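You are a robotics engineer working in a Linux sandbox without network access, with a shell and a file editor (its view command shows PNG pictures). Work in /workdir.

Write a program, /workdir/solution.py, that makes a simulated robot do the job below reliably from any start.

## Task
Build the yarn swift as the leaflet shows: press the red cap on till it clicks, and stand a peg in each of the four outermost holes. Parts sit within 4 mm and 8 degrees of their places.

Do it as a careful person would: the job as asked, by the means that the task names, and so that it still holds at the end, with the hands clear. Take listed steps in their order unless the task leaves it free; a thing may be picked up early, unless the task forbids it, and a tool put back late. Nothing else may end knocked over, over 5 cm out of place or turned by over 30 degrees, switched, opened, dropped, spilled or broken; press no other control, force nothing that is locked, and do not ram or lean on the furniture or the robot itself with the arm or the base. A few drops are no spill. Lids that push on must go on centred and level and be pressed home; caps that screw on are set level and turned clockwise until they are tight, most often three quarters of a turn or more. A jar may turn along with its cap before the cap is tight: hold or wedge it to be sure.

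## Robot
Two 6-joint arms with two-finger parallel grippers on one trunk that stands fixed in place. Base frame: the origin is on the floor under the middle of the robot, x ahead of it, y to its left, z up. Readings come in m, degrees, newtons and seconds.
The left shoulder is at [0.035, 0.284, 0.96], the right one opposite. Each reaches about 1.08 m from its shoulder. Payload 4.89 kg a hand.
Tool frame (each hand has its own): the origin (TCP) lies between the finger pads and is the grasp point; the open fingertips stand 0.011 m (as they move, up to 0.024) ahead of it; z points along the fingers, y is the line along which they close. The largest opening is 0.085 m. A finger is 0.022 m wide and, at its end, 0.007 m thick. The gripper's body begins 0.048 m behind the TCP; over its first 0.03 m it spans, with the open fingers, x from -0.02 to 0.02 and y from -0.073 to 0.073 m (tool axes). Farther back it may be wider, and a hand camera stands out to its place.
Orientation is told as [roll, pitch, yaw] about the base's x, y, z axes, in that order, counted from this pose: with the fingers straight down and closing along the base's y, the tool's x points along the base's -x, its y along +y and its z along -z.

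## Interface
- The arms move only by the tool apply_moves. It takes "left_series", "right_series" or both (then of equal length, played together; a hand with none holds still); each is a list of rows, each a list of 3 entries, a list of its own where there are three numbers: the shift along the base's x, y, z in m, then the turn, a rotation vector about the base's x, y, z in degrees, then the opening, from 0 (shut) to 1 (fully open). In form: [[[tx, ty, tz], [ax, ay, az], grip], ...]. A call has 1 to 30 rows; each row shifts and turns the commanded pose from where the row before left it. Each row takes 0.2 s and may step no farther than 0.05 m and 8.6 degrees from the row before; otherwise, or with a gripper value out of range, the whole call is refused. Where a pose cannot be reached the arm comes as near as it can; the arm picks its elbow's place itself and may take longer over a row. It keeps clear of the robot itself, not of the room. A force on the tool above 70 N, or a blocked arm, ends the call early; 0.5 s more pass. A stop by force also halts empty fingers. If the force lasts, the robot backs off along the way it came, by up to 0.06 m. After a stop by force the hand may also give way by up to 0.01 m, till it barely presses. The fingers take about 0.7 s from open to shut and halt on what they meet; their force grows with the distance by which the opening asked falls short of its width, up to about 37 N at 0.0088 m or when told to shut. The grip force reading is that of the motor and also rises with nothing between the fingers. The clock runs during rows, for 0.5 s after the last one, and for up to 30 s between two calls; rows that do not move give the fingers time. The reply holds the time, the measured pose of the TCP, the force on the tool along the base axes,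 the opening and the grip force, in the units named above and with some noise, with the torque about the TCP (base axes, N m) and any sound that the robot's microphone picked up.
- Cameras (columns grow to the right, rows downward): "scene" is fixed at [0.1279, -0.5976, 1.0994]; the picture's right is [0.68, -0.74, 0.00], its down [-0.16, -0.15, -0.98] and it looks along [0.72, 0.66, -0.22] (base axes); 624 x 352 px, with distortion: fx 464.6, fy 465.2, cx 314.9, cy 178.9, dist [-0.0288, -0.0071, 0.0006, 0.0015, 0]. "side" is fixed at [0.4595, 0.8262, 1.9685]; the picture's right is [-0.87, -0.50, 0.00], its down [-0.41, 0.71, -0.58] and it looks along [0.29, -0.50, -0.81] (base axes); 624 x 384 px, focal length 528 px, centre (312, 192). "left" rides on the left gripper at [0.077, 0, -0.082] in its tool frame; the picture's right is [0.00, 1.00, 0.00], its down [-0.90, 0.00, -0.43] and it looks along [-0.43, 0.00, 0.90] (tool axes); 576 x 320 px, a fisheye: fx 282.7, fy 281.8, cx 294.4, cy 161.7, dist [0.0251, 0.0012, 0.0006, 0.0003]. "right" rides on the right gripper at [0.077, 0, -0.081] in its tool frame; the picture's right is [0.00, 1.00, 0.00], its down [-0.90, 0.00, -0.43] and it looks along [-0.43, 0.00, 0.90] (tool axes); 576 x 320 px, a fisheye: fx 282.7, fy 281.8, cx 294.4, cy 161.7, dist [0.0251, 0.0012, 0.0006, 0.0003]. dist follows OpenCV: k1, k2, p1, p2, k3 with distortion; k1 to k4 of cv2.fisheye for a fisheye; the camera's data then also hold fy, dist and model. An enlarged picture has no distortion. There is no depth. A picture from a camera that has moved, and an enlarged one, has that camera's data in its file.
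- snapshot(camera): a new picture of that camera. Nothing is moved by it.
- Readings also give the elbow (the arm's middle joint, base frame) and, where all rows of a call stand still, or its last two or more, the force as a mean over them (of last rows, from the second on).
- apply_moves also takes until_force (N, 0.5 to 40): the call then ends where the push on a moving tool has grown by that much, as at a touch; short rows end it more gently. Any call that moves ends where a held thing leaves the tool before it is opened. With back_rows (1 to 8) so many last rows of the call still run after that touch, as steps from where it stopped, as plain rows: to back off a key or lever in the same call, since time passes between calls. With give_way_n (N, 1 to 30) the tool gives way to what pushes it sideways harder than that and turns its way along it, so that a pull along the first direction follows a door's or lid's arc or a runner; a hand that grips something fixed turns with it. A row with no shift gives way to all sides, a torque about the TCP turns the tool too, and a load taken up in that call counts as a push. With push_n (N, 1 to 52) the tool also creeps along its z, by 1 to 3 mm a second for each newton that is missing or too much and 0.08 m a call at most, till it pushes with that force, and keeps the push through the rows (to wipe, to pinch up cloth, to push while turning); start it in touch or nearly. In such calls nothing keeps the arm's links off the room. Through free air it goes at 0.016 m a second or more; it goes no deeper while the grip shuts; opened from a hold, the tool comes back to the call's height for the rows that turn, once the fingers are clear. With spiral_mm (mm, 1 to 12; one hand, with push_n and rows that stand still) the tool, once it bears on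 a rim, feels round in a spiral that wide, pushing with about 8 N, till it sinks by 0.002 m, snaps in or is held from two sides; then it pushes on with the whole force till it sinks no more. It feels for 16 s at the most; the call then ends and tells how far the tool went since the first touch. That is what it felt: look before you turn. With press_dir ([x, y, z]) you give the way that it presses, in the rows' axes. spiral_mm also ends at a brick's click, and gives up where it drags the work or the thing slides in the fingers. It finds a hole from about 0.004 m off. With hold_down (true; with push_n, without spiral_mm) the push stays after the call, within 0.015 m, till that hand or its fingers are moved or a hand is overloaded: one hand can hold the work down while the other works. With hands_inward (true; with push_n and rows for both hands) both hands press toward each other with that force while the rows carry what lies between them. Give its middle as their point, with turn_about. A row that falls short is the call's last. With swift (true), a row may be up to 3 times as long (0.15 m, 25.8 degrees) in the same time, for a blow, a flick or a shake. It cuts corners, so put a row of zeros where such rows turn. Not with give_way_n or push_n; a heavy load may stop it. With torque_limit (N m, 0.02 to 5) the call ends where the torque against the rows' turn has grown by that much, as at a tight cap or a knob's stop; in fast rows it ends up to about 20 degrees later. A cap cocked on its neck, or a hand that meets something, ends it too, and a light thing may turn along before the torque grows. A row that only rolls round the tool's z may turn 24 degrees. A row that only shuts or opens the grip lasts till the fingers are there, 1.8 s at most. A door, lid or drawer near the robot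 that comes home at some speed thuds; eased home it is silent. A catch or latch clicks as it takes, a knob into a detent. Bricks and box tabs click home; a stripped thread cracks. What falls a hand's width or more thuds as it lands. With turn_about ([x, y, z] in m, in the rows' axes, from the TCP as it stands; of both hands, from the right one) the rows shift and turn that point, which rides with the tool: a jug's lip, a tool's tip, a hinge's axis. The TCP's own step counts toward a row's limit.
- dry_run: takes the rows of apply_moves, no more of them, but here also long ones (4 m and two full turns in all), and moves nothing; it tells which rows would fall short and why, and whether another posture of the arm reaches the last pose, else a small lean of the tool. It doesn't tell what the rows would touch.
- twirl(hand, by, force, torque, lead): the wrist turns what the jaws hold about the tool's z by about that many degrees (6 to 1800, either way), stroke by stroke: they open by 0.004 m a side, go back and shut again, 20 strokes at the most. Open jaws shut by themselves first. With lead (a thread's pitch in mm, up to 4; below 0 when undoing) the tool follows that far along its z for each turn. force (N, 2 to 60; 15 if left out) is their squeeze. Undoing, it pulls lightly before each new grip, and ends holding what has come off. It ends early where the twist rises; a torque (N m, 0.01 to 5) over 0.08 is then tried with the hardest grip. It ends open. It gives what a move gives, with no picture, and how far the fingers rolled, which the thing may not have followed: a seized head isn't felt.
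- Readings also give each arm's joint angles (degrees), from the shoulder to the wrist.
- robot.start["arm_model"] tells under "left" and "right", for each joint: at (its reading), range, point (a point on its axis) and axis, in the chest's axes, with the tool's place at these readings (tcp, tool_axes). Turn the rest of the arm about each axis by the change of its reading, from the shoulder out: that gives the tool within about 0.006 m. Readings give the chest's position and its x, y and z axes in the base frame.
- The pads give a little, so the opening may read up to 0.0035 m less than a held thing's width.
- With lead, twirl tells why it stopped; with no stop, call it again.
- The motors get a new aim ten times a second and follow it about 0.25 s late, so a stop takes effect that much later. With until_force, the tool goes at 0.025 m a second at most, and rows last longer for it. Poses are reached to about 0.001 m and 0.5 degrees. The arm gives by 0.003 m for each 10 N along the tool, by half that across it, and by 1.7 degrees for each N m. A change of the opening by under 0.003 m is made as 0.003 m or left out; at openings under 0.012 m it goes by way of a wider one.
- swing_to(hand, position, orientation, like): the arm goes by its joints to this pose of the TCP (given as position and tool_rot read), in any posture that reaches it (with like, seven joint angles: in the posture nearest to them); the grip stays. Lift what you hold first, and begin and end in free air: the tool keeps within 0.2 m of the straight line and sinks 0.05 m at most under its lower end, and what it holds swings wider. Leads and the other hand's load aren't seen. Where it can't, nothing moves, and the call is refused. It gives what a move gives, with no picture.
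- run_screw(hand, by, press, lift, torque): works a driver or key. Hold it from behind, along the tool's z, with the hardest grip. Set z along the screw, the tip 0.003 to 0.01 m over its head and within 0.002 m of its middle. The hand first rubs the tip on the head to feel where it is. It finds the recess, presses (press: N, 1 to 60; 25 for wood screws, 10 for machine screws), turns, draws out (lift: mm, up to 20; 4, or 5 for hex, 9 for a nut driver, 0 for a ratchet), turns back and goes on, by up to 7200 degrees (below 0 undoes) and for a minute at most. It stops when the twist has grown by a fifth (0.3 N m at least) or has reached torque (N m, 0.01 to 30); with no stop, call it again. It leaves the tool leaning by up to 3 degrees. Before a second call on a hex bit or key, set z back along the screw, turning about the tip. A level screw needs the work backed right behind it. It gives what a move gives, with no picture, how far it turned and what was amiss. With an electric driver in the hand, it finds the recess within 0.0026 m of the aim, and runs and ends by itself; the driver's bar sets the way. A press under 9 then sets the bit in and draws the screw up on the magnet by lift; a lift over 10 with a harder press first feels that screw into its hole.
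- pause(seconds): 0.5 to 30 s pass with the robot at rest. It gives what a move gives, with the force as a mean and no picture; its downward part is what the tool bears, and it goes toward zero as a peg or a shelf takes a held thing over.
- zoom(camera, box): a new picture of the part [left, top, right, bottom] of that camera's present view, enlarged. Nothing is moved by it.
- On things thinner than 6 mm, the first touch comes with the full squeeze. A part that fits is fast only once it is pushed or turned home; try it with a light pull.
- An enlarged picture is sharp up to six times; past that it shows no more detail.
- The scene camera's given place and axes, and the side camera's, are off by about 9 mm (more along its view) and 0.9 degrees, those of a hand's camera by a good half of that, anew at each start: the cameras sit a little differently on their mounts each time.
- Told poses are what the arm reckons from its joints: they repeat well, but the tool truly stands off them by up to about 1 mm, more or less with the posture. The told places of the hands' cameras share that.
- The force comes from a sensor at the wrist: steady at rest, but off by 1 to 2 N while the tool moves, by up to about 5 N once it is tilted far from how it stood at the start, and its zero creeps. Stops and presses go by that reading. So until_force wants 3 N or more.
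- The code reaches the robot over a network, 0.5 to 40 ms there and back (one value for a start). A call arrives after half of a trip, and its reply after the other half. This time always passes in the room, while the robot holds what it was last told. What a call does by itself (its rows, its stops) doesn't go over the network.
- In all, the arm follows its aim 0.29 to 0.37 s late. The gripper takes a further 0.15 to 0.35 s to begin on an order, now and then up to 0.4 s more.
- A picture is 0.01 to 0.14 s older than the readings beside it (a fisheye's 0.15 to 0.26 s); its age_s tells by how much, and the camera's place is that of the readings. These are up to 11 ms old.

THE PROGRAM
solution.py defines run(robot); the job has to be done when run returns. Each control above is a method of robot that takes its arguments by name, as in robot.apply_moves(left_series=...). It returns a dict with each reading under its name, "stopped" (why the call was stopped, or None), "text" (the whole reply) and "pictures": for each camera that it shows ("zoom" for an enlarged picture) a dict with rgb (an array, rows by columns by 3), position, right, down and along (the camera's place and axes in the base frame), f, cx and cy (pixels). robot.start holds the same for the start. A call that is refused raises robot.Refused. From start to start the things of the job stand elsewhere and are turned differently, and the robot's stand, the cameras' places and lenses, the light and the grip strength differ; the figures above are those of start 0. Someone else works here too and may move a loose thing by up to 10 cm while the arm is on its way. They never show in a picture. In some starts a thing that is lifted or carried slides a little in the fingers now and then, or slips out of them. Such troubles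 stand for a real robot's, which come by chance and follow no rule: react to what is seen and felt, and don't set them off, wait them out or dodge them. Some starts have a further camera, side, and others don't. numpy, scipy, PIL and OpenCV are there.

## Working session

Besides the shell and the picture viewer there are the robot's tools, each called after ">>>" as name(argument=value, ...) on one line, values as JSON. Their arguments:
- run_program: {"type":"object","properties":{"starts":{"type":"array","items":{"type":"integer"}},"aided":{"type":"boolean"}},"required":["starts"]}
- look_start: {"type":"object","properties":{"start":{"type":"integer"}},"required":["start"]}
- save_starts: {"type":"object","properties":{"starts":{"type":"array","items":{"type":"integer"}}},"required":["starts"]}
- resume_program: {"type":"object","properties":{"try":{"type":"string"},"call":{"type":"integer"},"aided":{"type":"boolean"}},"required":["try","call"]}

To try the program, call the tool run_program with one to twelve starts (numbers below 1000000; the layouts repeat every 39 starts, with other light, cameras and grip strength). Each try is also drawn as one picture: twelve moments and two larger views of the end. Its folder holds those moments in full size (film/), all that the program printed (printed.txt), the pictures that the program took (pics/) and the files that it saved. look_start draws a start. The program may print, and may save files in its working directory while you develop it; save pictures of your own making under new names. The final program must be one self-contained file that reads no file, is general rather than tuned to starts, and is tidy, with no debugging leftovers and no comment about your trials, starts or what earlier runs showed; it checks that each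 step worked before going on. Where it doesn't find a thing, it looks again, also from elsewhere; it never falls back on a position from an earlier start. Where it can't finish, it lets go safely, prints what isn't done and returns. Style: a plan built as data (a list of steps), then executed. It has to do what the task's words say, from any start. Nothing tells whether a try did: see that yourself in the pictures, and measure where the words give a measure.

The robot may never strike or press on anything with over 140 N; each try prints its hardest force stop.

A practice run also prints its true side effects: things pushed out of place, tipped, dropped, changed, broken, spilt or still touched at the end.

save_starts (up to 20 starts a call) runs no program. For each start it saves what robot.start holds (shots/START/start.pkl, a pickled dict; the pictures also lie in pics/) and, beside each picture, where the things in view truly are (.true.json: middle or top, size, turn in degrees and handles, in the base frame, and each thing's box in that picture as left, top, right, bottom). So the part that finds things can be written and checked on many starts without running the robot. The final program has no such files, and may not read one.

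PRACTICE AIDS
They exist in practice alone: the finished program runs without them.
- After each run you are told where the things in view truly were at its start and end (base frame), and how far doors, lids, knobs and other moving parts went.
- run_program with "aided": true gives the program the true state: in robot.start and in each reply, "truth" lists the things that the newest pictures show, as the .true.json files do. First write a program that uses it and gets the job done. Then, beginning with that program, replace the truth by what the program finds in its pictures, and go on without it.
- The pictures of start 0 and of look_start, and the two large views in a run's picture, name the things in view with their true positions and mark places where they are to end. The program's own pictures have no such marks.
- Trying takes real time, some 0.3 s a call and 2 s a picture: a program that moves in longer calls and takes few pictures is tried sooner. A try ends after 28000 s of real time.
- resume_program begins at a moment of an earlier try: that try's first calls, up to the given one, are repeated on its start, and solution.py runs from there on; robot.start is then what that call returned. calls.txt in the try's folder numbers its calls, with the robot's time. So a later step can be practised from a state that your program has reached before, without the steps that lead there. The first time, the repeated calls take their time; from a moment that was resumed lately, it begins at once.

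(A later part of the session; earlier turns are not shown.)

```bash
cd /workdir && cat src/c_survey.py src/d_arm.py src/e_kit.py
```

```text
# ---------------------------------------------------------------- finding things on the table

CELL = 3 * MM
MAP_X, MAP_Y = np.arange(0.45, 1.2, CELL), np.arange(-0.7, 0.7, CELL)
TINT_OF_LOG_RGB = np.array([[1, -1, 0], [0, 1, -1], [1 / 9, 1 / 9, 1 / 9]], np.float32).T
TINTS = {"dark wood": (0.25, 0.18, -0.07), "light wood": (0.17, 0.26, 0.03), "brass": (0.2, 0.65, -0.04),
         "red": (0.6, 0.0, -0.08), "white": (0.0, 0.0, 0.13)}


def map_points(height):
    return np.stack(np.meshgrid(MAP_X, MAP_Y, [height], indexing="ij"), -1)[:, :, 0]


def contrast_kernel(outline, gap, band, solid=True):
    """Averages a map inside the outline (or along its inner edge) and subtracts the band around it."""
    half = int((np.abs(outline).max() + gap + band) / CELL) + 2
    inside = np.zeros((2 * half + 1,) * 2, np.uint8)
    cv2.fillConvexPoly(inside, cv2.convexHull(np.round(outline[:, 1::-1] / CELL + half).astype(np.int32)), 1)
    away = (ndimage.distance_transform_edt(1 - inside) - ndimage.distance_transform_edt(inside)) * CELL
    core, ring = (away < 0) & (solid | (away >= -band)), (away > gap) & (away <= gap + band)
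    return (core / core.sum() - ring / ring.sum()).astype(np.float32)


class Survey:
    """Overview pictures merged into colour maps of the table as seen from above."""

    def __init__(self, views, height):
        self.views, self.height, self.layers = views, height, {}
        self.pictures = [self.tinted(view) for view in views]
        coarse = cv2.resize(self.merged(height), None, fx=1 / 6, fy=1 / 6, interpolation=cv2.INTER_AREA)
        self.background = cv2.resize(ndimage.median_filter(coarse, (13, 15, 1)), (len(MAP_Y), len(MAP_X)))

    def tinted(self, view):
        """The picture's tints against its commonest one, with a fourth channel that is zero on the fingers."""
        free = np.ones(view.rgb.shape[:2], np.float32)
        for centre, radius in zip(view.fingers, view.finger_radii):
            size = 1.3 * radius / MM * view.pixels_per_mm(centre) + 2
            cv2.circle(free, view.pixels(centre).astype(int).tolist(), int(size), 0, -1)
        picture = np.dstack([np.log(view.rgb + 4) @ TINT_OF_LOG_RGB, free])
        middle = sample(picture, view.pixels(map_points(self.height)[75:185:3, 100:370:3]))
        picture[..., :3] -= np.median(middle[middle[..., 3] > 0.99], 0)[:3]
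        return picture

    def merged(self, height):
        if height not in self.layers:
            points, total, weights = map_points(height), 0, 1e-6
            for view, picture in zip(self.views, self.pictures):
                seen = sample(picture, view.pixels(points))
                weight = (seen[..., 3:] > 0.99) * unit(view.eye - points)[..., 2:] ** 4
                total, weights = total + weight * seen[..., :3], weights + weight
            self.layers[height] = (total / weights).astype(np.float32)
        return self.layers[height]

    def likeness(self, colour, heights):
        """From 0 to 1, how much each cell has this colour at all of these heights over the board."""
        tints = np.mean([self.merged(self.height + height) for height in heights], 0) - self.background
        wanted = np.array(TINTS[colour], np.float32)
        strength = np.clip(tints @ wanted / (wanted @ wanted), 0, 1)
        return (strength * np.clip((unit(tints) @ unit(wanted) - 0.6) / 0.3, 0, 1)).astype(np.float32)

    def board(self, shape):
        """The board's pose: it is less green than the table round it."""
        redness = np.clip(self.merged(self.height)[..., 0] - self.background[..., 0], -0.08, 0.05)
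        best = (-np.inf, None)
        for yaw in np.arange(-30, 31, 1.5):
            kernel = contrast_kernel(shape.edges[:, 0] @ turn(UP * yaw).T, 0, 15 * MM, solid=False)
            scores = cv2.filter2D(redness, -1, kernel, borderType=cv2.BORDER_CONSTANT)
            row, column = np.unravel_index(scores.argmax(), scores.shape)
            if scores.max() > best[0]:
                best = (scores.max(), level((MAP_X[row], MAP_Y[column], self.height - shape.height / 2), yaw))
        return best[1]

    def spots(self, thing, stance, allowed):
        """Scores and places on the board of what looks like the thing in this stance, among the allowed cells."""
        outline = thing.shape.edges[:, 0] @ stance.T
        rise = -outline[:, 2].min()
        heights = np.arange(0.5, 2, 0.4) * rise if rise > 30 * MM else [15 * MM]
        likeness = self.likeness(thing.colour, heights)
        length, width = np.ptp(outline[:, :2], axis=0)
        yaws = np.arange(-90, 90, 4) if length > 1.5 * width else [0]
        outline *= 0.85 if length < 0.06 else 1
        kernels = (contrast_kernel(outline @ turn(UP * yaw).T, 10 * MM, 12 * MM) for yaw in yaws)
        scores = np.stack([cv2.filter2D(likeness, -1, kernel) for kernel in kernels])
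        best = scores.max(0) * allowed
        peaks = np.argwhere((best == ndimage.maximum_filter(best, 15)) & (best > 0.12))
        return [(best[row, column], level((MAP_X[row], MAP_Y[column], self.height), yaws[scores[:, row, column].argmax()]))
                for row, column in peaks]


# ---------------------------------------------------------------- the arms

FULL_OPENING = 0.085


class Setback(Exception):
    """A step did not go as planned."""


def straight(start, goal, step):
    """Poses along the straight way to the goal, at most a step and 7 degrees apart."""
    count = int(np.ceil(max(apart(start, goal) / step, np.linalg.norm(turn_between(start, goal)) / 7, 1)))
    return [between(start, goal, share) for share in np.arange(1, count + 1) / count]


class Arm:
    """One arm with its gripper and camera. `load` is the part it holds, `hold` that part's pose in the tool."""

    def __init__(self, robot, side):
        self.robot, self.side = robot, side
        model = robot.start["arm_model"][side]
        base, shoulder, _, elbow, wrist, bend, _ = np.array(model["point"])
        _, across, _, _, _, link, along = np.array(model["axis"])
        self.base = pose(base + robot.start["chest position"])
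        self.mirror = np.diag([1, -np.sign(base[1]), 1, 1])
        self.upper = np.linalg.norm(np.cross(elbow - shoulder, across))
        self.fore = np.linalg.norm(np.cross(wrist - elbow, across))
        self.offset = abs((bend - base) @ across)
        self.link, self.hand = np.abs(np.array([link, along]) @ (model["tcp"] - bend))
        self.home = self.on_own_side((0.5, 0.5, 1.08), 0)
        self.load, self.hold, self.grip, self.heard = None, None, 1.0, ""
        self.read(robot.start)
        self.aim = self.tool
        self.lens, self.mount = robot.start["pictures"][side], np.eye(4)
        self.camera = inverse(self.tool) @ told_frame(self.lens)

    def on_own_side(self, position, lean):
        return pose(np.array(position) * [1, np.sign(self.base[1, 3]), 1], tool_axes(0, lean))

    def joints(self, tools):
        """Swing, shoulder, elbow, wrist link, bend and roll angles (radians); out of reach the elbow stays bent."""
        local = self.mirror @ inverse(self.base) @ tools @ self.mirror
        thumb, along = local[..., :3, 0], local[..., :3, 2]
        x, y, _ = np.moveaxis(wrist := local[..., :3, 3] - self.hand * along, -1, 0)
        swing = np.arctan2(y, x) - np.arcsin(np.minimum(self.offset / np.hypot(x, y), 1))
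        ahead = np.stack([np.cos(swing), np.sin(swing), 0 * swing], -1)
        side = np.cross(UP, ahead)
        link = unit(np.cross(along, side))
        out, high = dot(wrist - self.link * link, ahead), dot(wrist - self.link * link, UP)
        stretch = (out ** 2 + high ** 2 - self.upper ** 2 - self.fore ** 2) / (2 * self.upper * self.fore)
        elbow = np.arccos(np.clip(stretch, -1, 0.99))
        shoulder = np.arctan2(out, high) - np.arctan2(self.fore * np.sin(elbow), self.upper + self.fore * np.cos(elbow))
        return np.stack([swing, shoulder, elbow, np.arctan2(dot(link, ahead), link[..., 2]),
                         np.arccos(np.clip(dot(along, side), -1, 1)),
                         np.arctan2(-dot(thumb, np.cross(along, link)), -dot(thumb, link))], -1)

    def chain(self, joints):
        """The tool poses at these angles, and the three points of the wrist."""
        swing, shoulder, elbow, pitch, bend, roll = np.moveaxis(joints, -1, 0)[..., None]
        ahead = np.concatenate([np.cos(swing), np.sin(swing), 0 * swing], -1)
        side = np.cross(UP, ahead)
        upper, fore, link = (np.sin(angle) * ahead + np.cos(angle) * UP for angle in (shoulder, shoulder + elbow, pitch))
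        along = np.cos(bend) * side + np.sin(bend) * np.cross(side, link)
        thumb = -np.cos(roll) * link - np.sin(roll) * np.cross(along, link)
        points = np.cumsum([self.upper * upper + self.fore * fore, self.offset * side, self.link * link,
                            self.hand * along], 0)
        tools = np.tile(np.eye(4), (*joints.shape[:-1], 1, 1))
        tools[..., :3, :] = np.stack([thumb, np.cross(along, thumb), along, points[3]], -1)
        wrist = carry(self.base @ self.mirror, np.moveaxis(points[:3], 0, -2))
        return self.base @ self.mirror @ tools @ self.mirror, wrist

    def strain(self, tools):
        """Zero for tool poses that the arm takes with ease, infinite for those it cannot take."""
        _, _, elbow, pitch, bend, roll = np.moveaxis(np.degrees(self.joints(tools)), -1, 0)
        margin = np.min([elbow - 12, 60 - np.abs(bend - 90), 168 - np.abs(roll), 65 - np.abs(pitch - 85)], 0)
        return np.where(margin > 0, (np.maximum(25 - margin, 0) / 12) ** 2, np.inf)

    def gaps(self, tools, things, width=None):
        """The room between each thing and the hand at each tool pose: as it is now, or empty at the given width."""
        balls = gripper_balls(round(width or self.width, 3))
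        if self.load and not width:
            points = carry(self.hold, self.load.shape.edges[::5, 0])
            balls = np.r_[balls, np.c_[points, np.zeros(len(points))]]
        centres = balls[:, :3] @ tools[:, :3, :3].transpose(0, 2, 1) + tools[:, None, :3, 3]
        centres = np.concatenate([centres, self.chain(self.joints(tools))[1]], 1)
        radii = np.r_[balls[:, 3], [0.06] * 3]
        return np.stack([(thing.distance(centres) - radii).min(1) for thing in things], 1)

    def route(self, goal, height, direct):
        """Tool poses up to the height, across and down to the goal, by the joints or with the TCP going straight."""
        corners = np.array([self.aim, *(raised(end, max(0, height - end[2, 3])) for end in (self.aim, goal)), goal])
        legs = []
        for ends in zip(corners, corners[1:]):
            start, end = self.joints(np.array(ends))
            legs.append(self.chain(np.linspace(start, end, 2 + int(np.abs(end - start).sum() / 0.03)))[0])
            if direct:
                legs[-1][:, :3, 3] = np.linspace(ends[0][:3, 3], ends[1][:3, 3], len(legs[-1]))
        return np.concatenate(legs)

    def read(self, reply):
        axes = Rotation.from_euler("xyz", reply[f"{self.side}_tool_rot"], degrees=True).as_matrix()
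        self.tool = pose(reply[f"{self.side}_position"], axes @ FINGERS_DOWN)
        self.width = reply[f"{self.side}_grip_width"]
        if self.load:
            self.load.pose = self.tool @ self.hold

    def follow(self, tools, **options):
        """Moves through the tool poses; tells whether a touch ended the move. `aim` is the pose last commanded."""
        for first in range(0, len(tools), 30):
            steps = list(zip([self.aim, *tools[first:]], tools[first:first + 30]))
            rows = [[(after - before)[:3, 3].tolist(), turn_between(before, after).tolist(), self.grip]
                    for before, after in steps]
            reply = self.robot.apply_moves(**{f"{self.side}_series": rows}, **options)
            self.read(reply)
            self.heard += reply["text"]
            self.aim = steps[-1][1]
            if reply["stopped"]:
                passed = (between(*step, share) for step in steps for share in np.linspace(0, 1, 9))
                self.aim = min(passed, key=lambda tool: apart(tool, self.tool))
            adrift = "push_n" in options or apart(self.aim, self.tool) > 3 * MM
            self.aim = between(self.aim, self.tool, 1 if adrift else 0 if options else 0.25)
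            if self.load and self.width < self.load.span - 6 * MM:
                raise Setback(f"the {self.load.name} left the fingers")
            if reply["stopped"]:
                if "as much as was asked" not in reply["stopped"] and "push_n" not in options:
                    raise Setback(reply["stopped"])
                return True
        return False

    def move(self, goal, step=0.03, **options):
        return self.follow(straight(self.aim, goal, step), **options)

    def rise(self, height):
        """Goes straight up, gently at first."""
        start = raised(self.aim, min(height, 0.02))
        self.follow([*straight(self.aim, start, 0.007), *straight(start, raised(self.aim, height), 0.02)])

    def open_to(self, width):
        grip = float(np.clip(width / FULL_OPENING, 0, 1))
        if grip != self.grip:
            self.grip = grip
            self.follow([self.aim])

    def state(self, tool):
        """What a camera's view depends on: its mount, the tool's pose, the opening and the load."""
        return self.mount, tool, round(self.width, 3), self.load and Thing(self.load.shape, tool @ self.hold)

    def sight(self, tool):
        return Sight(self.lens, tool @ self.camera, *self.state(tool))

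    def overview(self):
        return View(self.robot.snapshot(camera=self.side)["pictures"][self.side], *self.state(self.tool))

    def close_up(self, points, margin):
        """An enlarged picture of these points with a margin round them."""
        sight = self.sight(self.tool)
        pixels = sight.pixels(points)
        low, high = np.clip([pixels.min(0), pixels.max(0)], 0, sight.size)
        half = np.max(high - low) / 2 + margin / MM * sight.pixels_per_mm(points.mean(0))
        half = np.minimum(max(half, 48), sight.size / 2)
        centre = np.clip((low + high) / 2, half, sight.size - half)
        reply = self.robot.zoom(camera=self.side, box=np.r_[centre - half, centre + half].astype(int).tolist())
        return View(reply["pictures"]["zoom"], *self.state(self.tool))


# ---------------------------------------------------------------- the kit

SPINDLE = Round([(4, 0), (4, 90), (2.5, 92)])
SPINDLE_FOOT = Bar((260, 44, 28), 5, 45.2, 1, spindle=SPINDLE)
CROSS_FOOT = Bar((260, 44, 28), 5, 45.2, -1, bore=9.4)
LOWER_ARM, UPPER_ARM = (Bar((340, 30, 18), 5, 31.2, side, [(100, 11), (125, 11), (150, 11)], 9.3) for side in (1, -1))
HUB = Round([(24, 0), (24, 30)], (9, 9))
COLLAR = Round([(15, 0), (15, 16)], (9, 9))
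CAP = Round([(13, 0), (13, 19), (5, 23)], (9, 0))
PEG = Round([(3.5, 0), (5, 2), (5, 16), (8, 16), (8, 88), (10.5, 94), (10.5, 99), (6, 104)])
TENON, OUTER_HOLE = 16 * MM, 150 * MM
BOARD = Block(0.38, 0.88, 0.009)
USUAL_BOARD_HEIGHT = 0.75

UPRIGHT, OVERTURNED = np.eye(3), turn([180, 0, 0])
LYING = [turn(UP * yaw) @ turn([0, 90, 0]) for yaw in range(0, 360, 45)]


@dataclass(eq=False)
class Part(Thing):
    name: str = ""
    colour: str = ""
    span: float = 0.0       # its width between the fingers
    holds: tuple = ()       # the points (x, z in mm) at which it may be gripped
    stances: tuple = ([UPRIGHT],)   # the ways in which it can lie, in groups that look alike from above
    twin: Bar = None        # a shape that differs from its own only at the middle
    placed: bool = False

    def symmetries(self):
        """The turns of the part that leave it looking the same."""
        if isinstance(self.shape, Bar):
            return np.array([level(0, 0), level(0, 180)])
        sides = (UPRIGHT, OVERTURNED) if np.ptp(self.shape.radii) == 0 else (UPRIGHT,)
        return np.array([level(0, yaw) @ pose(0, side) for yaw in range(0, 360, 15) for side in sides])

    def grips(self):
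        """Tool poses in the part's frame, and costs that grow with a small pad contact or a long lever."""
        tip, balls = fingertip_reach(self.span), gripper_balls(self.span)
        pad = np.stack(np.meshgrid(np.arange(-11, 12) * MM, self.span / 2, tip - np.arange(37) * MM), -1).reshape(-1, 3)
        tools, costs = [], []
        for (x, z), lean, bite in product(self.holds, LEANS, range(-2, 17, 2)):
            axes = tool_axes(0, lean)
            tool = pose(np.array([x, 0, z]) * MM + (bite * MM - tip) * axes[:, 2], axes)
            contact = pad[self.shape.distance(carry(tool, pad)) < 0.15 * MM]
            body = carry(tool, balls[:, :3]) + np.array([-5, 0, 5])[:, None, None] * UP * MM
            if len(contact) > 15 and np.min(self.shape.distance(body) - balls[:, 3]) > -0.2 * MM:
                tools.append(tool)
                costs.append(12 * MM / np.linalg.norm(contact.std(0)) + np.hypot(x, z) / 20)
        return np.array(tools), np.array(costs)


LEANS = (-60, -50, -40, -30, -15, 0, 10, 15, 20, 25, 30, 35, 40, 45, 50, 60, 75, 90)


def kit():
    """The parts, in the order in which they are looked for."""
    along_bar = [(-offset, 0) for offset in (45, 55, 70, 85)]
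    parts = [Part(SPINDLE_FOOT, None, "spindle foot", "dark wood", twin=CROSS_FOOT, placed=True),
             Part(CROSS_FOOT, None, "cross foot", "dark wood", 44 * MM, along_bar, twin=SPINDLE_FOOT),
             Part(LOWER_ARM, None, "lower arm", "light wood", 30 * MM, along_bar, twin=UPPER_ARM),
             Part(UPPER_ARM, None, "upper arm", "light wood", 30 * MM, along_bar, twin=LOWER_ARM),
             *(Part(PEG, None, f"peg {number}", "dark wood", 16 * MM, [(0, -12), (0, 0), (0, 12)],
                    ([UPRIGHT], LYING[::4])) for number in (1, 2, 3, 4)),
             Part(HUB, None, "hub", "white", 48 * MM, [(0, 0), (0, 6)], ([UPRIGHT, *LYING[:4]],)),
             Part(COLLAR, None, "collar", "brass", 30 * MM, [(0, 0), (0, 3)], ([UPRIGHT, *LYING[:4]],)),
             Part(CAP, None, "cap", "red", 26 * MM, [(0, -2), (0, 2)], ([UPRIGHT, OVERTURNED, *LYING],))]
    return {part.name: part for part in parts}


@dataclass
class Seat:
    """A place for a part: an offset from its support, entered from above over this depth."""
    support: Thing
    offset: np.ndarray
    depth: float = 0.0
    mate: Thing = None      # a part whose heading it has to follow instead of the support's
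    clicks: bool = False

    @property
    def pose(self):
        yaw = heading((self.mate or self.support).pose[:3, 0])
        return level(carry(self.support.pose, self.offset[:3, 3]), yaw) @ pose(0, self.offset[:3, :3])

    def holds(self, part):
        """Whether the part sits here."""
        if part.pose is None or apart(part.pose, self.pose) > 3 * MM:
            return False
        turns = np.linalg.norm([turn_between(self.pose @ twist, part.pose) for twist in part.symmetries()], axis=1)
        return turns.min() < (5 if isinstance(part.shape, Bar) else 9)


@dataclass
class Way:
    """How a part is taken to a seat; the grasp is the tool's pose in the part's frame."""
    cost: float = np.inf
    arm: Arm = None
    part: Part = None
    seat: Seat = None
    grasp: np.ndarray = None
```

```bash
cd /workdir && sed -n 1,270p src/f_builder.py
```

```text
# ---------------------------------------------------------------- looking

SURE = 0.6          # the share of a part's edges that has to show for it to count as seen
PLAIN = 0.75        # the same for a close look at a part in the open
SURVEY_POSITIONS = ((0.64, 0.08, 1.03), (0.79, 0.22, 1.03), (0.64, 0.38, 1.03))


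class Bench:
    """The robot at the table: what is known to stand where, safe travel, and looking."""

    def __init__(self, robot):
        self.arms = [Arm(robot, side) for side in ("left", "right")]
        self.parts = kit()
        self.foot = self.parts["spindle foot"]
        self.board, self.fixtures, self.overviews, self.maps = Thing(BOARD), [], [], None
        self.height = USUAL_BOARD_HEIGHT

    def others(self, *but):
        """The things that are known to stand on the board."""
        but += tuple(arm.load for arm in self.arms)
        things = (*self.parts.values(), *self.fixtures)
        return [thing for thing in things if thing.pose is not None and thing not in but]

    def obstacles(self, *but):
        """The known things, the board and table, the leaflet behind them, and room for what is not found yet."""
        if self.board.pose is None:
            return [Thing(Block(3, 3, 0.22), level(UP * self.height))]
        things = [*self.others(*but), self.board,
                  Thing(Block(3, 3, 0.1), self.board.pose @ level((0, 0, -0.05 - BOARD.height / 2))),
                  Thing(Block(0.2, 3, 3), self.board.pose @ level((BOARD.length / 2 + 0.13, 0, 0)))]
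        if any(part.pose is None for part in self.parts.values()):
            things.append(Thing(Block(3, 3, 0.21), level(UP * self.height)))
        return things

    def put(self, part, frame):
        """Notes a part's pose; what is built on the spindle foot goes along with it."""
        if part is self.foot and part.pose is not None:
            for rider in self.others(part, *self.fixtures):
                if rider.placed:
                    rider.pose = frame @ inverse(part.pose) @ rider.pose
        part.pose = frame

    def lose(self, part):
        part.pose, part.placed, self.maps = None, False, None

    def travel(self, arm, goal):
        """Goes to the goal, over an arch just high enough to clear everything, with the other arm out of the way."""
        for other in self.arms:
            if other is not arm and goal is not arm.home and apart(other.tool, other.home) > 0.02:
                self.travel(other, other.home)
        heights = np.arange(min(arm.aim[2, 3], goal[2, 3]), 1.2, 0.015)
        for room, height, direct in product((0.028, 0.012), heights, (True, False)):
            path = arm.route(goal, height, direct)
            if direct and not np.all(np.isfinite(arm.strain(path))):
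                continue
            gaps = arm.gaps(path, self.obstacles()).min(1)
            near_ends = [gaps[end] + 0.3 * np.linalg.norm((path - path[end])[:, :2, 3], axis=1) for end in (0, -1)]
            if np.all(gaps > np.minimum(np.minimum(*near_ends), room) - 3 * MM):
                break
        else:
            raise Setback("there is no free way for the hand")
        stops, step = [arm.aim], 0.03 if arm.load else 0.04
        for before, after in zip(path, path[1:]):
            if len(straight(stops[-1], after, step)) > 1:
                stops += straight(stops[-1], before, step)
        arm.follow([*stops[1:], *straight(stops[-1], goal, step), goal, goal])
        if apart(arm.tool, goal) > 0.01:
            raise Setback("the hand did not get where it was sent")

    def viewpoint(self, arm, thing, earlier):
        """The cost and tool pose from which the thing shows best, and from another side than in the earlier views."""
        focus, tools = thing.pose[:3, 3], []
        for yaw, lean, aside in product(range(-100, 101, 20), (0, 12, 24, 36), (-0.1, 0, 0.1) if arm.load else (0,)):
            axes = tool_axes(yaw, lean)
            tools.append(pose(focus - axes @ carry(arm.camera, (aside, 0, 0.24 + thing.shape.length / 4)), axes))
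        tools = np.array(tools)
        costs = arm.strain(tools) + 0.3 * np.abs(arm.joints(tools) - arm.joints(arm.tool)).sum(1)
        costs[arm.gaps(tools, self.obstacles()).min(1) < 0.018] = np.inf
        for index in np.flatnonzero(np.isfinite(costs)):
            sight = arm.sight(tools[index])
            points = carry(thing.pose, sight.facing(thing)[0][:, 0])
            costs[index] += 6 * np.mean(~sight.shows(points[::1 + len(points) // 40], thing, self.others(thing)))
            for view in earlier:
                likeness = unit(view.eye - focus) @ unit(sight.eye - focus)
                costs[index] += 14 * max(0, likeness - 0.7)
        return costs.min(), tools[costs.argmin()]

    def look(self, arm, thing, count, earlier=()):
        """Close-ups of the thing from different sides."""
        views = list(earlier)
        for _ in range(count):
            cost, tool = self.viewpoint(arm, thing, views)
            if not np.isfinite(cost):
                raise Setback("there is no place from which to look")
            self.travel(arm, tool)
            views.append(arm.close_up(thing.outline(), 0.018))
        return views

    def nearest_arm(self, thing):
        return min(self.arms, key=lambda arm: apart(arm.base, thing.pose))

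    def survey(self):
        self.overviews = []
        for arm in sorted(self.arms, key=lambda arm: -apart(arm.tool, arm.home)):
            for position in SURVEY_POSITIONS:
                self.travel(arm, arm.on_own_side(position, 5))
                arm.open_to(FULL_OPENING)
                self.overviews.append(arm.overview())
        self.maps = Survey(self.overviews, self.height)
        if self.board.pose is None:
            self.board.pose = self.maps.board(BOARD)

    def leads(self, part):
        """Places where the maps show the part's colour and outline, the likeliest first; each a list of poses."""
        points = map_points(self.height + 0.015)
        beyond = self.board.distance(points)
        weights = np.select([beyond < 0.03, beyond < 0.07], [1, 0.5], 0)
        for other in self.others(part, *self.fixtures):
            weights *= other.distance(points) > 6 * MM
        spots = [(*spot, group) for group in part.stances for spot in self.maps.spots(part, group[0], weights)]
        return [[spot @ self.standing(part, stance) for stance in group]
                for _, spot, group in sorted(spots, key=lambda spot: -spot[0])]

    def standing(self, part, stance):
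        """The pose of a part that rests at the origin in this stance."""
        return pose(-UP * np.min(part.shape.edges[:, 0] @ stance[2]), stance)

    def recognise(self, part, guesses, views):
        """The part's pose if the views show it near one of the guesses."""
        spread = (9, 6, 5, 1.5, 1.5, 2.5) if isinstance(part.shape, Bar) else (7, 7, 7, 9, 9, 0.1)
        others = self.others(part)
        best = max((fit(views, part.shape, guess, spread, others, guess[:3, :3]) for guess in guesses),
                   key=lambda candidate: candidate.support)
        if best.support < SURE:
            return None
        if part.twin:
            own, twin = (match_edges(views, Thing(shape.waist(), best.pose), others, 0.4)[1]
                         for shape in (part.shape, part.twin))
            return best.pose if own > twin else None
        axis = best.pose[:3, 2]
        across = unit(np.cross(axis, (1, 0, 0) if abs(axis[2]) > 0.7 else UP))
        return pose(best.pose[:3, 3], np.stack([np.cross(across, axis), across, axis], 1))

    def find(self, part):
        """Finds a part by the latest maps, else by new ones."""
        for _ in range(2):
            if not self.maps:
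                self.survey()
            for guesses in self.leads(part)[:3]:
                thing = Thing(part.shape, guesses[0])
                views = self.look(self.nearest_arm(thing), thing, 2)
                for candidate in self.parts.values():
                    if candidate.pose is None and candidate.colour == part.colour and candidate.span == part.span:
                        candidate.pose = self.recognise(candidate, guesses, views)
                        if candidate.pose is not None:
                            break
                if part.pose is not None:
                    return
            self.maps = None
        raise Setback(f"the {part.name} is not to be found")

    def find_lost(self):
        for part in self.parts.values():
            if part.pose is None:
                self.find(part)

    def calibrate(self):
        """Finds the spindle foot and corrects both hand cameras, and the board's height, on it."""
        for guesses in self.leads(self.foot)[:4]:
            thing = Thing(self.foot.shape, guesses[0])
            views = self.look(self.arms[1], thing, 1)
            thing.pose = self.recognise(self.foot, guesses, views)
            if thing.pose is not None:
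                break
        else:
            self.survey()
            raise Setback("the spindle foot is not to be found")
        for arm, earlier in ((self.arms[1], views), (self.arms[0], [])):
            views = self.look(arm, thing, 4 - len(earlier), earlier)
            if calibrate(views + [view for view in self.overviews if view.mount is arm.mount], thing, []) < SURE:
                raise Setback("the views of the spindle foot do not agree")
        self.foot.pose = thing.pose
        self.height = thing.pose[2, 3] - self.foot.shape.height / 2
        self.maps = Survey(self.overviews, self.height)
        self.board.pose = self.maps.board(BOARD)

    def find_all(self):
        """Finds the loose parts, and notes the rack under the pegs and the rails under the arms."""
        self.find_lost()
        pegs = [part.pose[:2, 3] for part in self.parts.values() if part.shape is PEG and tilt(part.pose) < 10]
        self.fixtures = [Thing(Block(0.032, 0.05, 0.018), pose((*peg, self.height + 0.009), self.board.pose[:3, :3]))
                         for peg in pegs]
        self.fixtures += [Thing(Block(0.26, 0.08, 0.01), raised(self.parts[name].pose, -0.0145))
                          for name in ("lower arm", "upper arm")]

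    def refit(self, part, views, spread, needed=SURE):
        """Corrects a part's pose by the views; tells whether they showed it."""
        found = fit(views, part.shape, part.pose, spread, self.others(part), part.pose[:3, :3])
        if found.support > needed:
            self.put(part, found.pose)
        return found.support > needed

    def measure_swift(self, arm):
        """Measures the spindle foot, and the arms that can spin on it, with this arm's camera."""
        views = self.look(arm, self.foot, 2)
        if not self.refit(self.foot, views, (4, 4, 1, 0.15, 0.15, 2)):
            raise Setback("the spindle foot is not where it was")
        for part in (self.parts["lower arm"], self.parts["upper arm"]):
            if part.placed and not self.refit(part, views, (0.7, 0.7, 0.7, 0.3, 0.3, 3)):
                raise Setback(f"the {part.name} is not where it was")


# ---------------------------------------------------------------- handling

HOVER = 15 * MM     # how far a held part stays over its seat's entry while it is looked at
SPARE = 14 * MM     # how much wider than a part the fingers open
TOUCH = 5           # newtons
NUDGE = 8           # newtons
PRESS = 32          # newtons
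DOWN = [0, 0, -1]


class Builder(Bench):
    """Takes parts to their seats."""

    def posture_costs(self, arm, part, frame, tools, lift):
        """Costs of tool poses at a part that has this pose, as far as they don't depend on other things."""
        tips = np.array([(x, y * (part.span / 2 + 7 * MM), fingertip_reach(part.span))
                         for x in (-0.011, 0.011) for y in (-1, 1)])
        lowest = (tools[..., 2, :3] @ tips.T).min(-1) + tools[..., 2, 3]
        lean = np.degrees(np.arccos(np.clip(-tools[..., 2, 2], -1, 1)))
        usable = (lean < 61) & (np.abs(tools[..., 2, 1]) < 0.45)
        usable &= lowest > Thing(part.shape, frame).outline()[:, 2].min() + 2.5 * MM
        costs = np.full(lean.shape, np.inf)
        costs[usable] = (np.maximum(arm.strain(tools[usable]), arm.strain(raised(tools[usable], lift)))
                         + (lean[usable] / 45) ** 2 + (arm.joints(tools[usable])[:, 5] / 2) ** 2)
        return costs

    def roomiest(self, arm, part, frame, tools, costs):
        """Of the tool poses at a part, the cheapest once the room round the hand is counted: its cost and index."""
        things, costs, usable = [Thing(part.shape, frame), *self.obstacles(part)], costs.copy(), np.isfinite(costs)
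        gaps = arm.gaps(tools[usable], things, part.span + SPARE) / MM
        costs[usable] += np.where(gaps.min(1) > 2.5, np.sum((np.maximum(9 - gaps[:, 1:], 0) / 6) ** 2, 1), np.inf)
        for index in np.argsort(costs)[:np.isfinite(costs).sum()]:
            way_up = np.array([raised(tools[index], height) for height in np.arange(0.015, 0.08, 0.015)])
            if arm.gaps(way_up, things, part.span + SPARE).min() > 2.5 * MM:
                return costs[index], index
        return np.inf, 0

    def best_way(self, part, start, seat):
        """The best hand and grasp that serve both at the start pose and at the seat."""
        (grips, grip_costs), turns, best = part.grips(), part.symmetries(), Way()
        ends = [(frame, frame @ turns @ grips[:, None], self.lift_for(part, frame)) for frame in (start, seat.pose)]
        for arm in self.arms:
            costs = [self.posture_costs(arm, part, *end) for end in ends]
            bounds = grip_costs + sum(cost.min(1) for cost in costs)
            for index in np.argsort(bounds):
                if bounds[index] >= best.cost - 1:
                    break
                (taking, first), (leaving, _) = (self.roomiest(arm, part, frame, tools[index], cost[index])
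                                                 for (frame, tools, _), cost in zip(ends, costs))
                if grip_costs[index] + taking + leaving < best.cost:
                    best = Way(grip_costs[index] + taking + leaving, arm, part, seat, turns[first] @ grips[index])
        return best

    def best_twist(self, arm, seat):
        """The harmless turn of the held part in the seat that suits the arm best, or None if none will do."""
        part, turns = arm.load, arm.load.symmetries()
```

```bash
cd /workdir && sed -n 270,530p src/f_builder.py; cat src/z_debug.py; cat ed.py ctx.sh build.py
```

```text
        part, turns = arm.load, arm.load.symmetries()
        tools = seat.pose @ turns @ inverse(arm.hold)
        costs = self.posture_costs(arm, part, seat.pose, tools, self.lift_for(part, seat.pose))
        cost, index = self.roomiest(arm, part, seat.pose, tools, costs)
        return turns[index] if np.isfinite(cost) else None

    def lift_for(self, part, frame):
        """How far the hand has to rise from a grasp to be clear of the part, or the part to be off the spindle."""
        outline = Thing(part.shape, frame).outline()[:, 2]
        if np.linalg.norm((frame - self.foot.pose)[:2, 3]) < 0.01:
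            return max(self.foot.pose[2, 3] + SPINDLE.height - outline.min() + HOVER, 0.05)
        return max(outline.max() - frame[2, 3] + 0.03, 0.05)

    def free_holes(self):
        """The outermost holes without a peg, those farthest from the loose pegs first."""
        pegs = [part for part in self.others(*self.fixtures) if part.shape is PEG]
        holes = [Seat(arm, level((end * OUTER_HOLE, 0, (arm.shape.height + PEG.height) / 2 - TENON)), TENON)
                 for arm in (self.parts["lower arm"], self.parts["upper arm"]) for end in (1, -1)]
        holes = [hole for hole in holes if all(apart(hole.pose, peg.pose) > 0.02 for peg in pegs if peg.placed)]
        return sorted(holes, key=lambda hole: -hole.pose[0, 3] - 0.5 * hole.pose[1, 3])

    def rests(self, part):
        """Seats where a part can be put down to be gripped anew: free holes, and roomy places on the board."""
        seats, others = [], self.others(part)
        if isinstance(part.shape, Bar):
            stances = [turn(UP * yaw) for yaw in (0, 90)]
        elif part.shape is PEG:
            stances = LYING[::2]
            seats = [hole for hole in self.free_holes()[::-1] if all(apart(hole.pose, o.pose) > 0.02 for o in others)]
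        else:
            stances = [UPRIGHT, *LYING[::2]]
        places = [(x, y, BOARD.height / 2) for x in np.arange(-0.15, 0.1, 0.025) for y in np.arange(-0.4, 0.41, 0.025)]
        for stance in stances:
            frames = np.array([level(place) @ self.standing(part, stance) for place in places])
            points = np.array([carry(frame, part.shape.edges[::20, 0]) for frame in frames])
            on_board = np.all(np.abs(points[..., :2]) < np.array([BOARD.length, BOARD.width]) / 2, (1, 2))
            room = np.min([thing.distance(carry(self.board.pose, points)).min(1) for thing in others], 0)
            merit = np.where(on_board & (room > 0.015), np.minimum(room, 0.08), -np.inf)
            merit -= 0.1 * np.linalg.norm(frames[:, :2, 3] - (-0.1, 0), axis=1)
            if np.isfinite(merit.max()):
                seats.append(Seat(self.board, frames[merit.argmax()]))
        return seats

    def pick(self, way):
        arm, part = way.arm, way.part
        lift = self.lift_for(part, part.pose)
        arm.open_to(part.span + SPARE)
        self.travel(arm, raised(part.pose @ way.grasp, lift))
        spread = (3, 3, 0.7, 0.5, 0.5, 1.5) if isinstance(part.shape, Bar) else (2, 2, 1, 1.5, 1.5, 0.1)
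        if not self.refit(part, [arm.close_up(part.outline(), 0.012)], spread, PLAIN):
            self.lose(part)
            raise Setback(f"the {part.name} is not where it was")
        tool = part.pose @ way.grasp
        above = raised(tool, lift - 0.01)
        touched = arm.follow(straight(arm.aim, above, 0.005) + straight(above, tool, 0.005), until_force=TOUCH + 1)
        if touched and apart(arm.tool, tool) > 2 * MM:
            self.lose(part)
            raise Setback(f"the fingers met something on their way to the {part.name}")
        arm.open_to(0)
        if abs(arm.width - part.span + MM) > 3.5 * MM:
            self.lose(part)
            raise Setback(f"the fingers did not close on the {part.name}")
        arm.load, arm.hold, part.placed = part, inverse(way.grasp), False
        arm.rise(lift)

    def check_hold(self, arm, seat):
        """Measures how the part lies in the fingers and, in the same picture, where its support is."""
        part, sight = arm.load, arm.sight(arm.tool)
        entry = seat.pose[:3, 3] + UP * (seat.depth - part.shape.height / 2 - 0.015)
        points = np.r_[carry(part.pose, sight.edges(part, [])[0][:, 0]), [entry]]
        views = [arm.close_up(points[np.linalg.norm(points - sight.eye, axis=1) > 0.075], 0.012)]
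        firm, slid = (fit(views, part.shape, part.pose, spread, self.others(), arm.tool[:3, :3])
                      for spread in ((0.8, 0.5, 0.8, 0.3, 1, 0.3), (6, 0.7, 6, 1, 8, 1)))
        found = slid if slid.support > firm.support + 0.06 else firm
        if found.support < SURE:
            raise Setback(f"the {part.name} is not to be made out in the fingers")
        part.pose, arm.hold = found.pose, inverse(arm.tool) @ found.pose
        if seat.support is not self.board:
            self.refit(seat.support, views, (0.7, 0.7, 0.3, 0.05, 0.05, 0.15))

    def lower(self, arm, seat, tool):
        """Lowers the held part into its seat, feeling round wherever it catches; tells whether it got there."""
        def left():
            return arm.tool[2, 3] - tool[2, 3]

        if arm.move(raised(tool, seat.depth + 4 * MM), 0.003, until_force=TOUCH):
            return False
        for _ in range(5):
            before, path = left(), [arm.aim]
            while (height := path[-1][2, 3] - tool[2, 3]) > -MM:
                path.append(raised(path[-1], -5 * MM if 0.036 < height < seat.depth - 5 * MM else -1.5 * MM))
            arm.follow(path[1:], until_force=TOUCH)
            if left() < 2 * MM or seat.support is self.board:
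                break
            arm.follow([arm.aim], push_n=PRESS if seat.clicks else NUDGE, spiral_mm=3, press_dir=DOWN)
            if left() < 2 * MM or left() > before - 1.5 * MM:
                break
        return left() < (6 if seat.support is self.board else 2) * MM

    def place(self, arm, seat):
        """Takes the held part over the seat, measures it in the fingers, lowers it and lets go."""
        part, hover = arm.load, seat.depth + HOVER + (0.03 if seat.support is self.board else 0)
        for attempt in range(4):
            if attempt and seat.support is not self.board:
                self.measure_swift(arm)
            for _ in range(3):
                twist = self.best_twist(arm, seat)
                if twist is None:
                    raise Setback(f"the {part.name} lies badly in the fingers")
                self.travel(arm, raised(seat.pose @ twist @ inverse(arm.hold), hover))
                before = part.pose
                self.check_hold(arm, seat)
                if apart(before, part.pose) < 3 * MM and np.linalg.norm(turn_between(before, part.pose)) < 3:
                    break
            tool = seat.pose @ twist @ inverse(arm.hold)
            if self.lower(arm, seat, tool):
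                return self.let_go(arm)
            arm.rise(tool[2, 3] + hover - arm.aim[2, 3])
        raise Setback(f"the {part.name} does not go into its seat")

    def let_go(self, arm):
        part, arm.load = arm.load, None
        arm.open_to(part.span + SPARE)
        arm.rise(min(self.lift_for(part, part.pose), 0.08))

    def check_seat(self, arm, part, seat):
        """Looks at the part that was just put down; tells whether it sits in its seat."""
        spread = (1.5, 1.5, 1.5, 0.5, 0.5, 1.5) if isinstance(part.shape, Bar) else (1.5, 1.5, 1.5, 1.5, 1.5, 0.1)
        arm.follow([arm.aim] * 2)
        if self.refit(part, [arm.close_up(part.outline(), 0.012)], spread) and seat.holds(part):
            return True
        part.pose = self.recognise(part, [part.pose], self.look(arm, part, 2))
        if part.pose is None:
            self.lose(part)
        return seat.holds(part)

    def transfer(self, way):
        if way.seat.support is not self.board:
            self.measure_swift(way.arm)
        self.pick(way)
        self.place(way.arm, way.seat)
        return self.check_seat(way.arm, way.part, way.seat)

    def bring(self, candidates, seat):
        """Takes the handiest of the candidates to the seat, by way of a rest if no one grasp serves."""
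        for _ in range(4):
            self.find_lost()
            for part in candidates:
                if seat.holds(part):
                    part.placed = True
                    return
            way = min((self.best_way(part, part.pose, seat) for part in candidates), key=lambda way: way.cost)
            if way.arm is None:
                way = self.detour(candidates, seat)
            if self.transfer(way) and way.seat is seat:
                way.part.placed = True
                return
        raise Setback("the part does not stay in its seat")

    def detour(self, candidates, seat):
        """The way to a rest from which the seat can be reached, failing that to any rest."""
        fallback = None
        for part in candidates:
            for rest in self.rests(part):
                way = self.best_way(part, part.pose, rest)
                if way.arm and not rest.holds(part):
                    if self.best_way(part, rest.pose, seat).arm:
                        return way
                    fallback = fallback or way
        if not fallback:
            raise Setback(f"there is no way to grip the {candidates[0].name}")
        return fallback

    def stack(self, name, height, yaw=0, mate=None, clicks=False):
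        """Slides a part down the spindle until its middle is this many mm over the spindle foot's."""
        part = self.parts[name]
        depth = SPINDLE.height - height * MM + part.shape.height / 2
        self.bring([part], Seat(self.foot, level(UP * height * MM, yaw), depth, self.parts.get(mate), clicks))

    def stand_peg(self):
        loose = [part for part in self.parts.values() if part.shape is PEG and not part.placed]
        self.bring(loose, self.free_holes()[0])

    def park(self):
        for arm in self.arms:
            self.travel(arm, arm.home)

    def put_down(self, arm):
        """Sets the held part down by touch: on a free place if the hand can get to one, else where it is."""
        part = arm.load
        for rest in self.rests(part):
            twist = self.best_twist(arm, rest)
            if rest.support is self.board and twist is not None:
                with suppress(Setback):
                    self.travel(arm, raised(rest.pose @ twist @ inverse(arm.hold), 0.04))
                    break
        with suppress(Setback):
            arm.move(raised(arm.aim, self.height - part.outline()[:, 2].min() - 0.01), 0.002, until_force=TOUCH)

    def recover(self):
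        """After a setback: leaves both hands empty and clear of the table."""
        for arm in self.arms:
            if arm.load:
                if arm.width > arm.load.span - 6 * MM:
                    self.put_down(arm)
                self.lose(arm.load)
                arm.load = None
            with suppress(Setback):
                if arm.grip == 0:
                    arm.open_to(arm.width + SPARE)
                if arm.tool[2, 3] < self.height + 0.2:
                    arm.rise(0.06)


# ---------------------------------------------------------------- the plan

@dataclass
class Step:
    aim: str
    action: object
    details: dict = field(default_factory=dict)


PLAN = [
    Step("look over the table", Builder.survey),
    Step("measure the spindle foot", Builder.calibrate),
    Step("find the loose parts", Builder.find_all),
    Step("slot the cross foot into the spindle foot", Builder.stack, dict(name="cross foot", height=0, yaw=90)),
    Step("slide the hub on", Builder.stack, dict(name="hub", height=29)),
    Step("lay the first arm on, notch up", Builder.stack, dict(name="lower arm", height=53)),
    Step("slot the second arm into it", Builder.stack, dict(name="upper arm", height=53, yaw=90, mate="lower arm")),
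    Step("slide the collar on", Builder.stack, dict(name="collar", height=70)),
    Step("press the cap on till it clicks", Builder.stack, dict(name="cap", height=89.5, clicks=True)),
    *(Step(f"stand the {which} peg", Builder.stand_peg) for which in ("first", "second", "third", "fourth")),
    Step("take the hands away", Builder.park),
]
TRIES = 3


def run(robot):
    builder = Builder(robot)
    for index, step in enumerate(PLAN):
        for _ in range(TRIES):
            try:
                step.action(builder, **step.details)
                break
            except (Setback, robot.Refused) as setback:
                print(f"{step.aim}: {setback}")
                builder.recover()
        else:
            builder.park()
            print("Not done: " + "; ".join(left.aim for left in PLAN[index:-1]))
            return
    print("The yarn swift is built.")


# ================= DEV ONLY =================
import pickle as _pk, time as _time, traceback as _tb
np.set_printoptions(precision=2, suppress=True, linewidth=200)
class _D: f=None; fits=[]; npic=0; t=0; truth=[]; b=None; ncall=0; t0=_time.time()
def _log(*a):
    _D.f.write(f"[{_D.t:6.1f} #{_D.ncall}] "+" ".join(str(x) for x in a)+"\n"); _D.f.flush()
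def _show(T): return f"{T[:3,3]*1e3} yaw {heading(T[:3,0]):.1f} tilt {tilt(T):.1f}"
def _tool(T): return f"{T[:3,3]*1e3} y{heading(np.cross(T[:3,1],UP)):.0f} l{np.degrees(np.arccos(np.clip(-T[2,2],-1,1)))*(1 if T[2,0]<0 else -1):.0f}"
_SH={id(v):k for k,v in list(globals().items()) if isinstance(v,(Bar,Round,Block))}
class _Proxy:
    def __init__(s,r): s._r=r; s.start=r.start; s.Refused=r.Refused
    def __getattr__(s,k):
        f=getattr(s._r,k)
        def g(**kw):
            _D.ncall+=1
            try: r=f(**kw)
            except s.Refused as e: _log('REFUSED',k,e); raise
            _D.t=r.get('time',_D.t)
            if r.get('truth'): _D.truth=r['truth']
            for p in r.get('pictures',{}).values(): _D.npic+=1; p['n']=_D.ncall
            if k=='apply_moves':
                h='left' if 'left_series' in kw else 'right'
                extra=[l for l in r['text'].split('\n') if not l.startswith(('time','left','right','chest','truth'))]
                if r['stopped'] or extra or 'until_force' in kw or len(kw[h+'_series'])==1:
                    _log('   move',h,len(kw[h+'_series']),{a:b for a,b in kw.items() if 'series' not in a},np.array(r[h+'_position'])*1e3,'F',r[h+'_contact_force'],'T',r[h+'_wrist_torque'],'w',r[h+'_grip_width'],[e.replace('the force on the tool changed by as much as was asked; the commanded pose now lies on the row\'s line, as far along as the tool got','TOUCH') for e in extra])
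            return r
        return g
def _vmeta(v): return dict(lens={k:x for k,x in v.lens.items() if k!='rgb'},mount=v.mount.copy(),tool=v._tool,width=v._width,load=v.load and (_SH[id(v.load.shape)],v.load.pose))
_vi=View.__init__
def _vinit(s,p,m,t,w,l): _vi(s,p,m,t,w,l); s._tool=t; s._width=w
View.__init__=_vinit
_fit=fit
def fit(views,shape,guess,spread,others=(),axes=np.eye(3)):
    t=_time.time(); r=_fit(views,shape,guess,spread,others,axes)
    if spread is VIEW_SPREAD: return r
    tr=''
    if _D.truth:
        c=r.pose[:3,3]+(UP*.039 if shape is SPINDLE_FOOT else 0)
        n=min(_D.truth,key=lambda x:np.linalg.norm(c-x['centre'])); tr=f"| {n['name']} err {(c-n['centre'])*1e3} yaw {n['yaw']} tilt {n['tilt']}"
    _log(f"   fit{len(_D.fits)}",_SH[id(shape)],[v.lens['n'] for v in views],f"sup {r.support:.2f}",_show(r.pose),'d',(r.pose[:3,3]-guess[:3,3])@axes*1e3,turn_between(guess,r.pose)@axes,tr,f"{_time.time()-t:.1f}s")
    _D.fits.append(dict(views=[_vmeta(v) for v in views],shape=_SH[id(shape)],guess=guess,spread=spread,axes=axes,pose=r.pose,support=r.support,
        others=[(_SH.get(id(o.shape),(o.shape.length,o.shape.width,o.shape.height)),o.pose) for o in others]))
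    return r
_cal=calibrate
def calibrate(views,thing,others):
    s=_cal(views,thing,others); _log('CAL',f"{s:.2f}",_show(thing.pose),views[0].mount[:3,3]*1e3,turn_between(np.eye(4),views[0].mount)); return s
def _wrap(name,fmt):
    f=getattr(Builder,name); owner=Builder if name in Builder.__dict__ else Bench
    def g(s,*a,**k):
        _D.b=s; _log(name.upper(),fmt(s,*a,**k))
        try: r=f(s,*a,**k)
        except Setback as e: _log('  !!',name,e); raise
        if isinstance(r,(bool,np.bool_)): _log('  ->',name,r)
        return r
    setattr(owner,name,g)
_wrap('transfer',lambda s,w:f"{w.part.name} {w.arm.side} cost {w.cost:.1f} pick {_tool(w.part.pose@w.grasp)} seat {w.seat.pose[:3,3]*1e3} real {_time.time()-_D.t0:.0f}")
_wrap('find',lambda s,p:p.name); _wrap('survey',lambda s:''); _wrap('recover',lambda s:''); _wrap('pick',lambda s,w:''); _wrap('place',lambda s,a,w:''); _wrap('put_down',lambda s,a:'')
_wrap('lower',lambda s,a,seat,tool:_tool(tool)); _wrap('check_seat',lambda s,a,p,seat:_show(seat.pose))
_run=run
def run(robot):
    _D.f=open('debug.txt','w')
    try: _run(_Proxy(robot))
    except Exception: print(_tb.format_exc()[-1500:]); _log(_tb.format_exc())
    finally:
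        if _D.b:
            for p in _D.b.parts.values(): _log('END',p.name,p.placed,None if p.pose is None else _show(p.pose))
        _log('real',_time.time()-_D.t0); _pk.dump(_D.fits,open('fits.pkl','wb'))
def sub(fn,a,b):
    fn={'a':'src/a_geometry.py','b':'src/b_vision.py','c':'src/c_survey.py','d':'src/d_arm.py','e':'src/e_kit.py','f':'src/f_builder.py','z':'src/z_debug.py'}.get(fn,fn)
    s=open(fn).read(); assert s.count(a)==1,(fn,a,s.count(a)); open(fn,'w').write(s.replace(a,b))
def swap(fn,first,after,new):
    """replace from `first` up to (not including) `after`"""
    fn={'a':'src/a_geometry.py','b':'src/b_vision.py','c':'src/c_survey.py','d':'src/d_arm.py','e':'src/e_kit.py','f':'src/f_builder.py','z':'src/z_debug.py'}.get(fn,fn)
    s=open(fn).read(); assert s.count(first)==1,(first,s.count(first)); a=s.index(first); b=s.index(after,a+1) if after else len(s); open(fn,'w').write(s[:a]+new+s[b:])
#!/bin/bash
# ctx.sh run pattern before after
grep -B${3:-4} -A${4:-1} -E "$2" runs/$1/debug.txt | grep -v "!! transfer" | sed -e 's/  */ /g' -e "s/'until_force'/uf/; s/, 'spiral_mm': 3, 'press_dir': \[0, 0, -1\]//; s/the commanded pose is now the measured one//; s/stopped in row/stop/" | cut -c1-${5:-230}
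import glob,sys
fs=sorted(glob.glob('/workdir/src/[a-f]_*.py'))+([] if 'final' in sys.argv else ['/workdir/src/z_debug.py'])
open('/workdir/solution.py','w').write(''.join(open(f).read() for f in fs))
```

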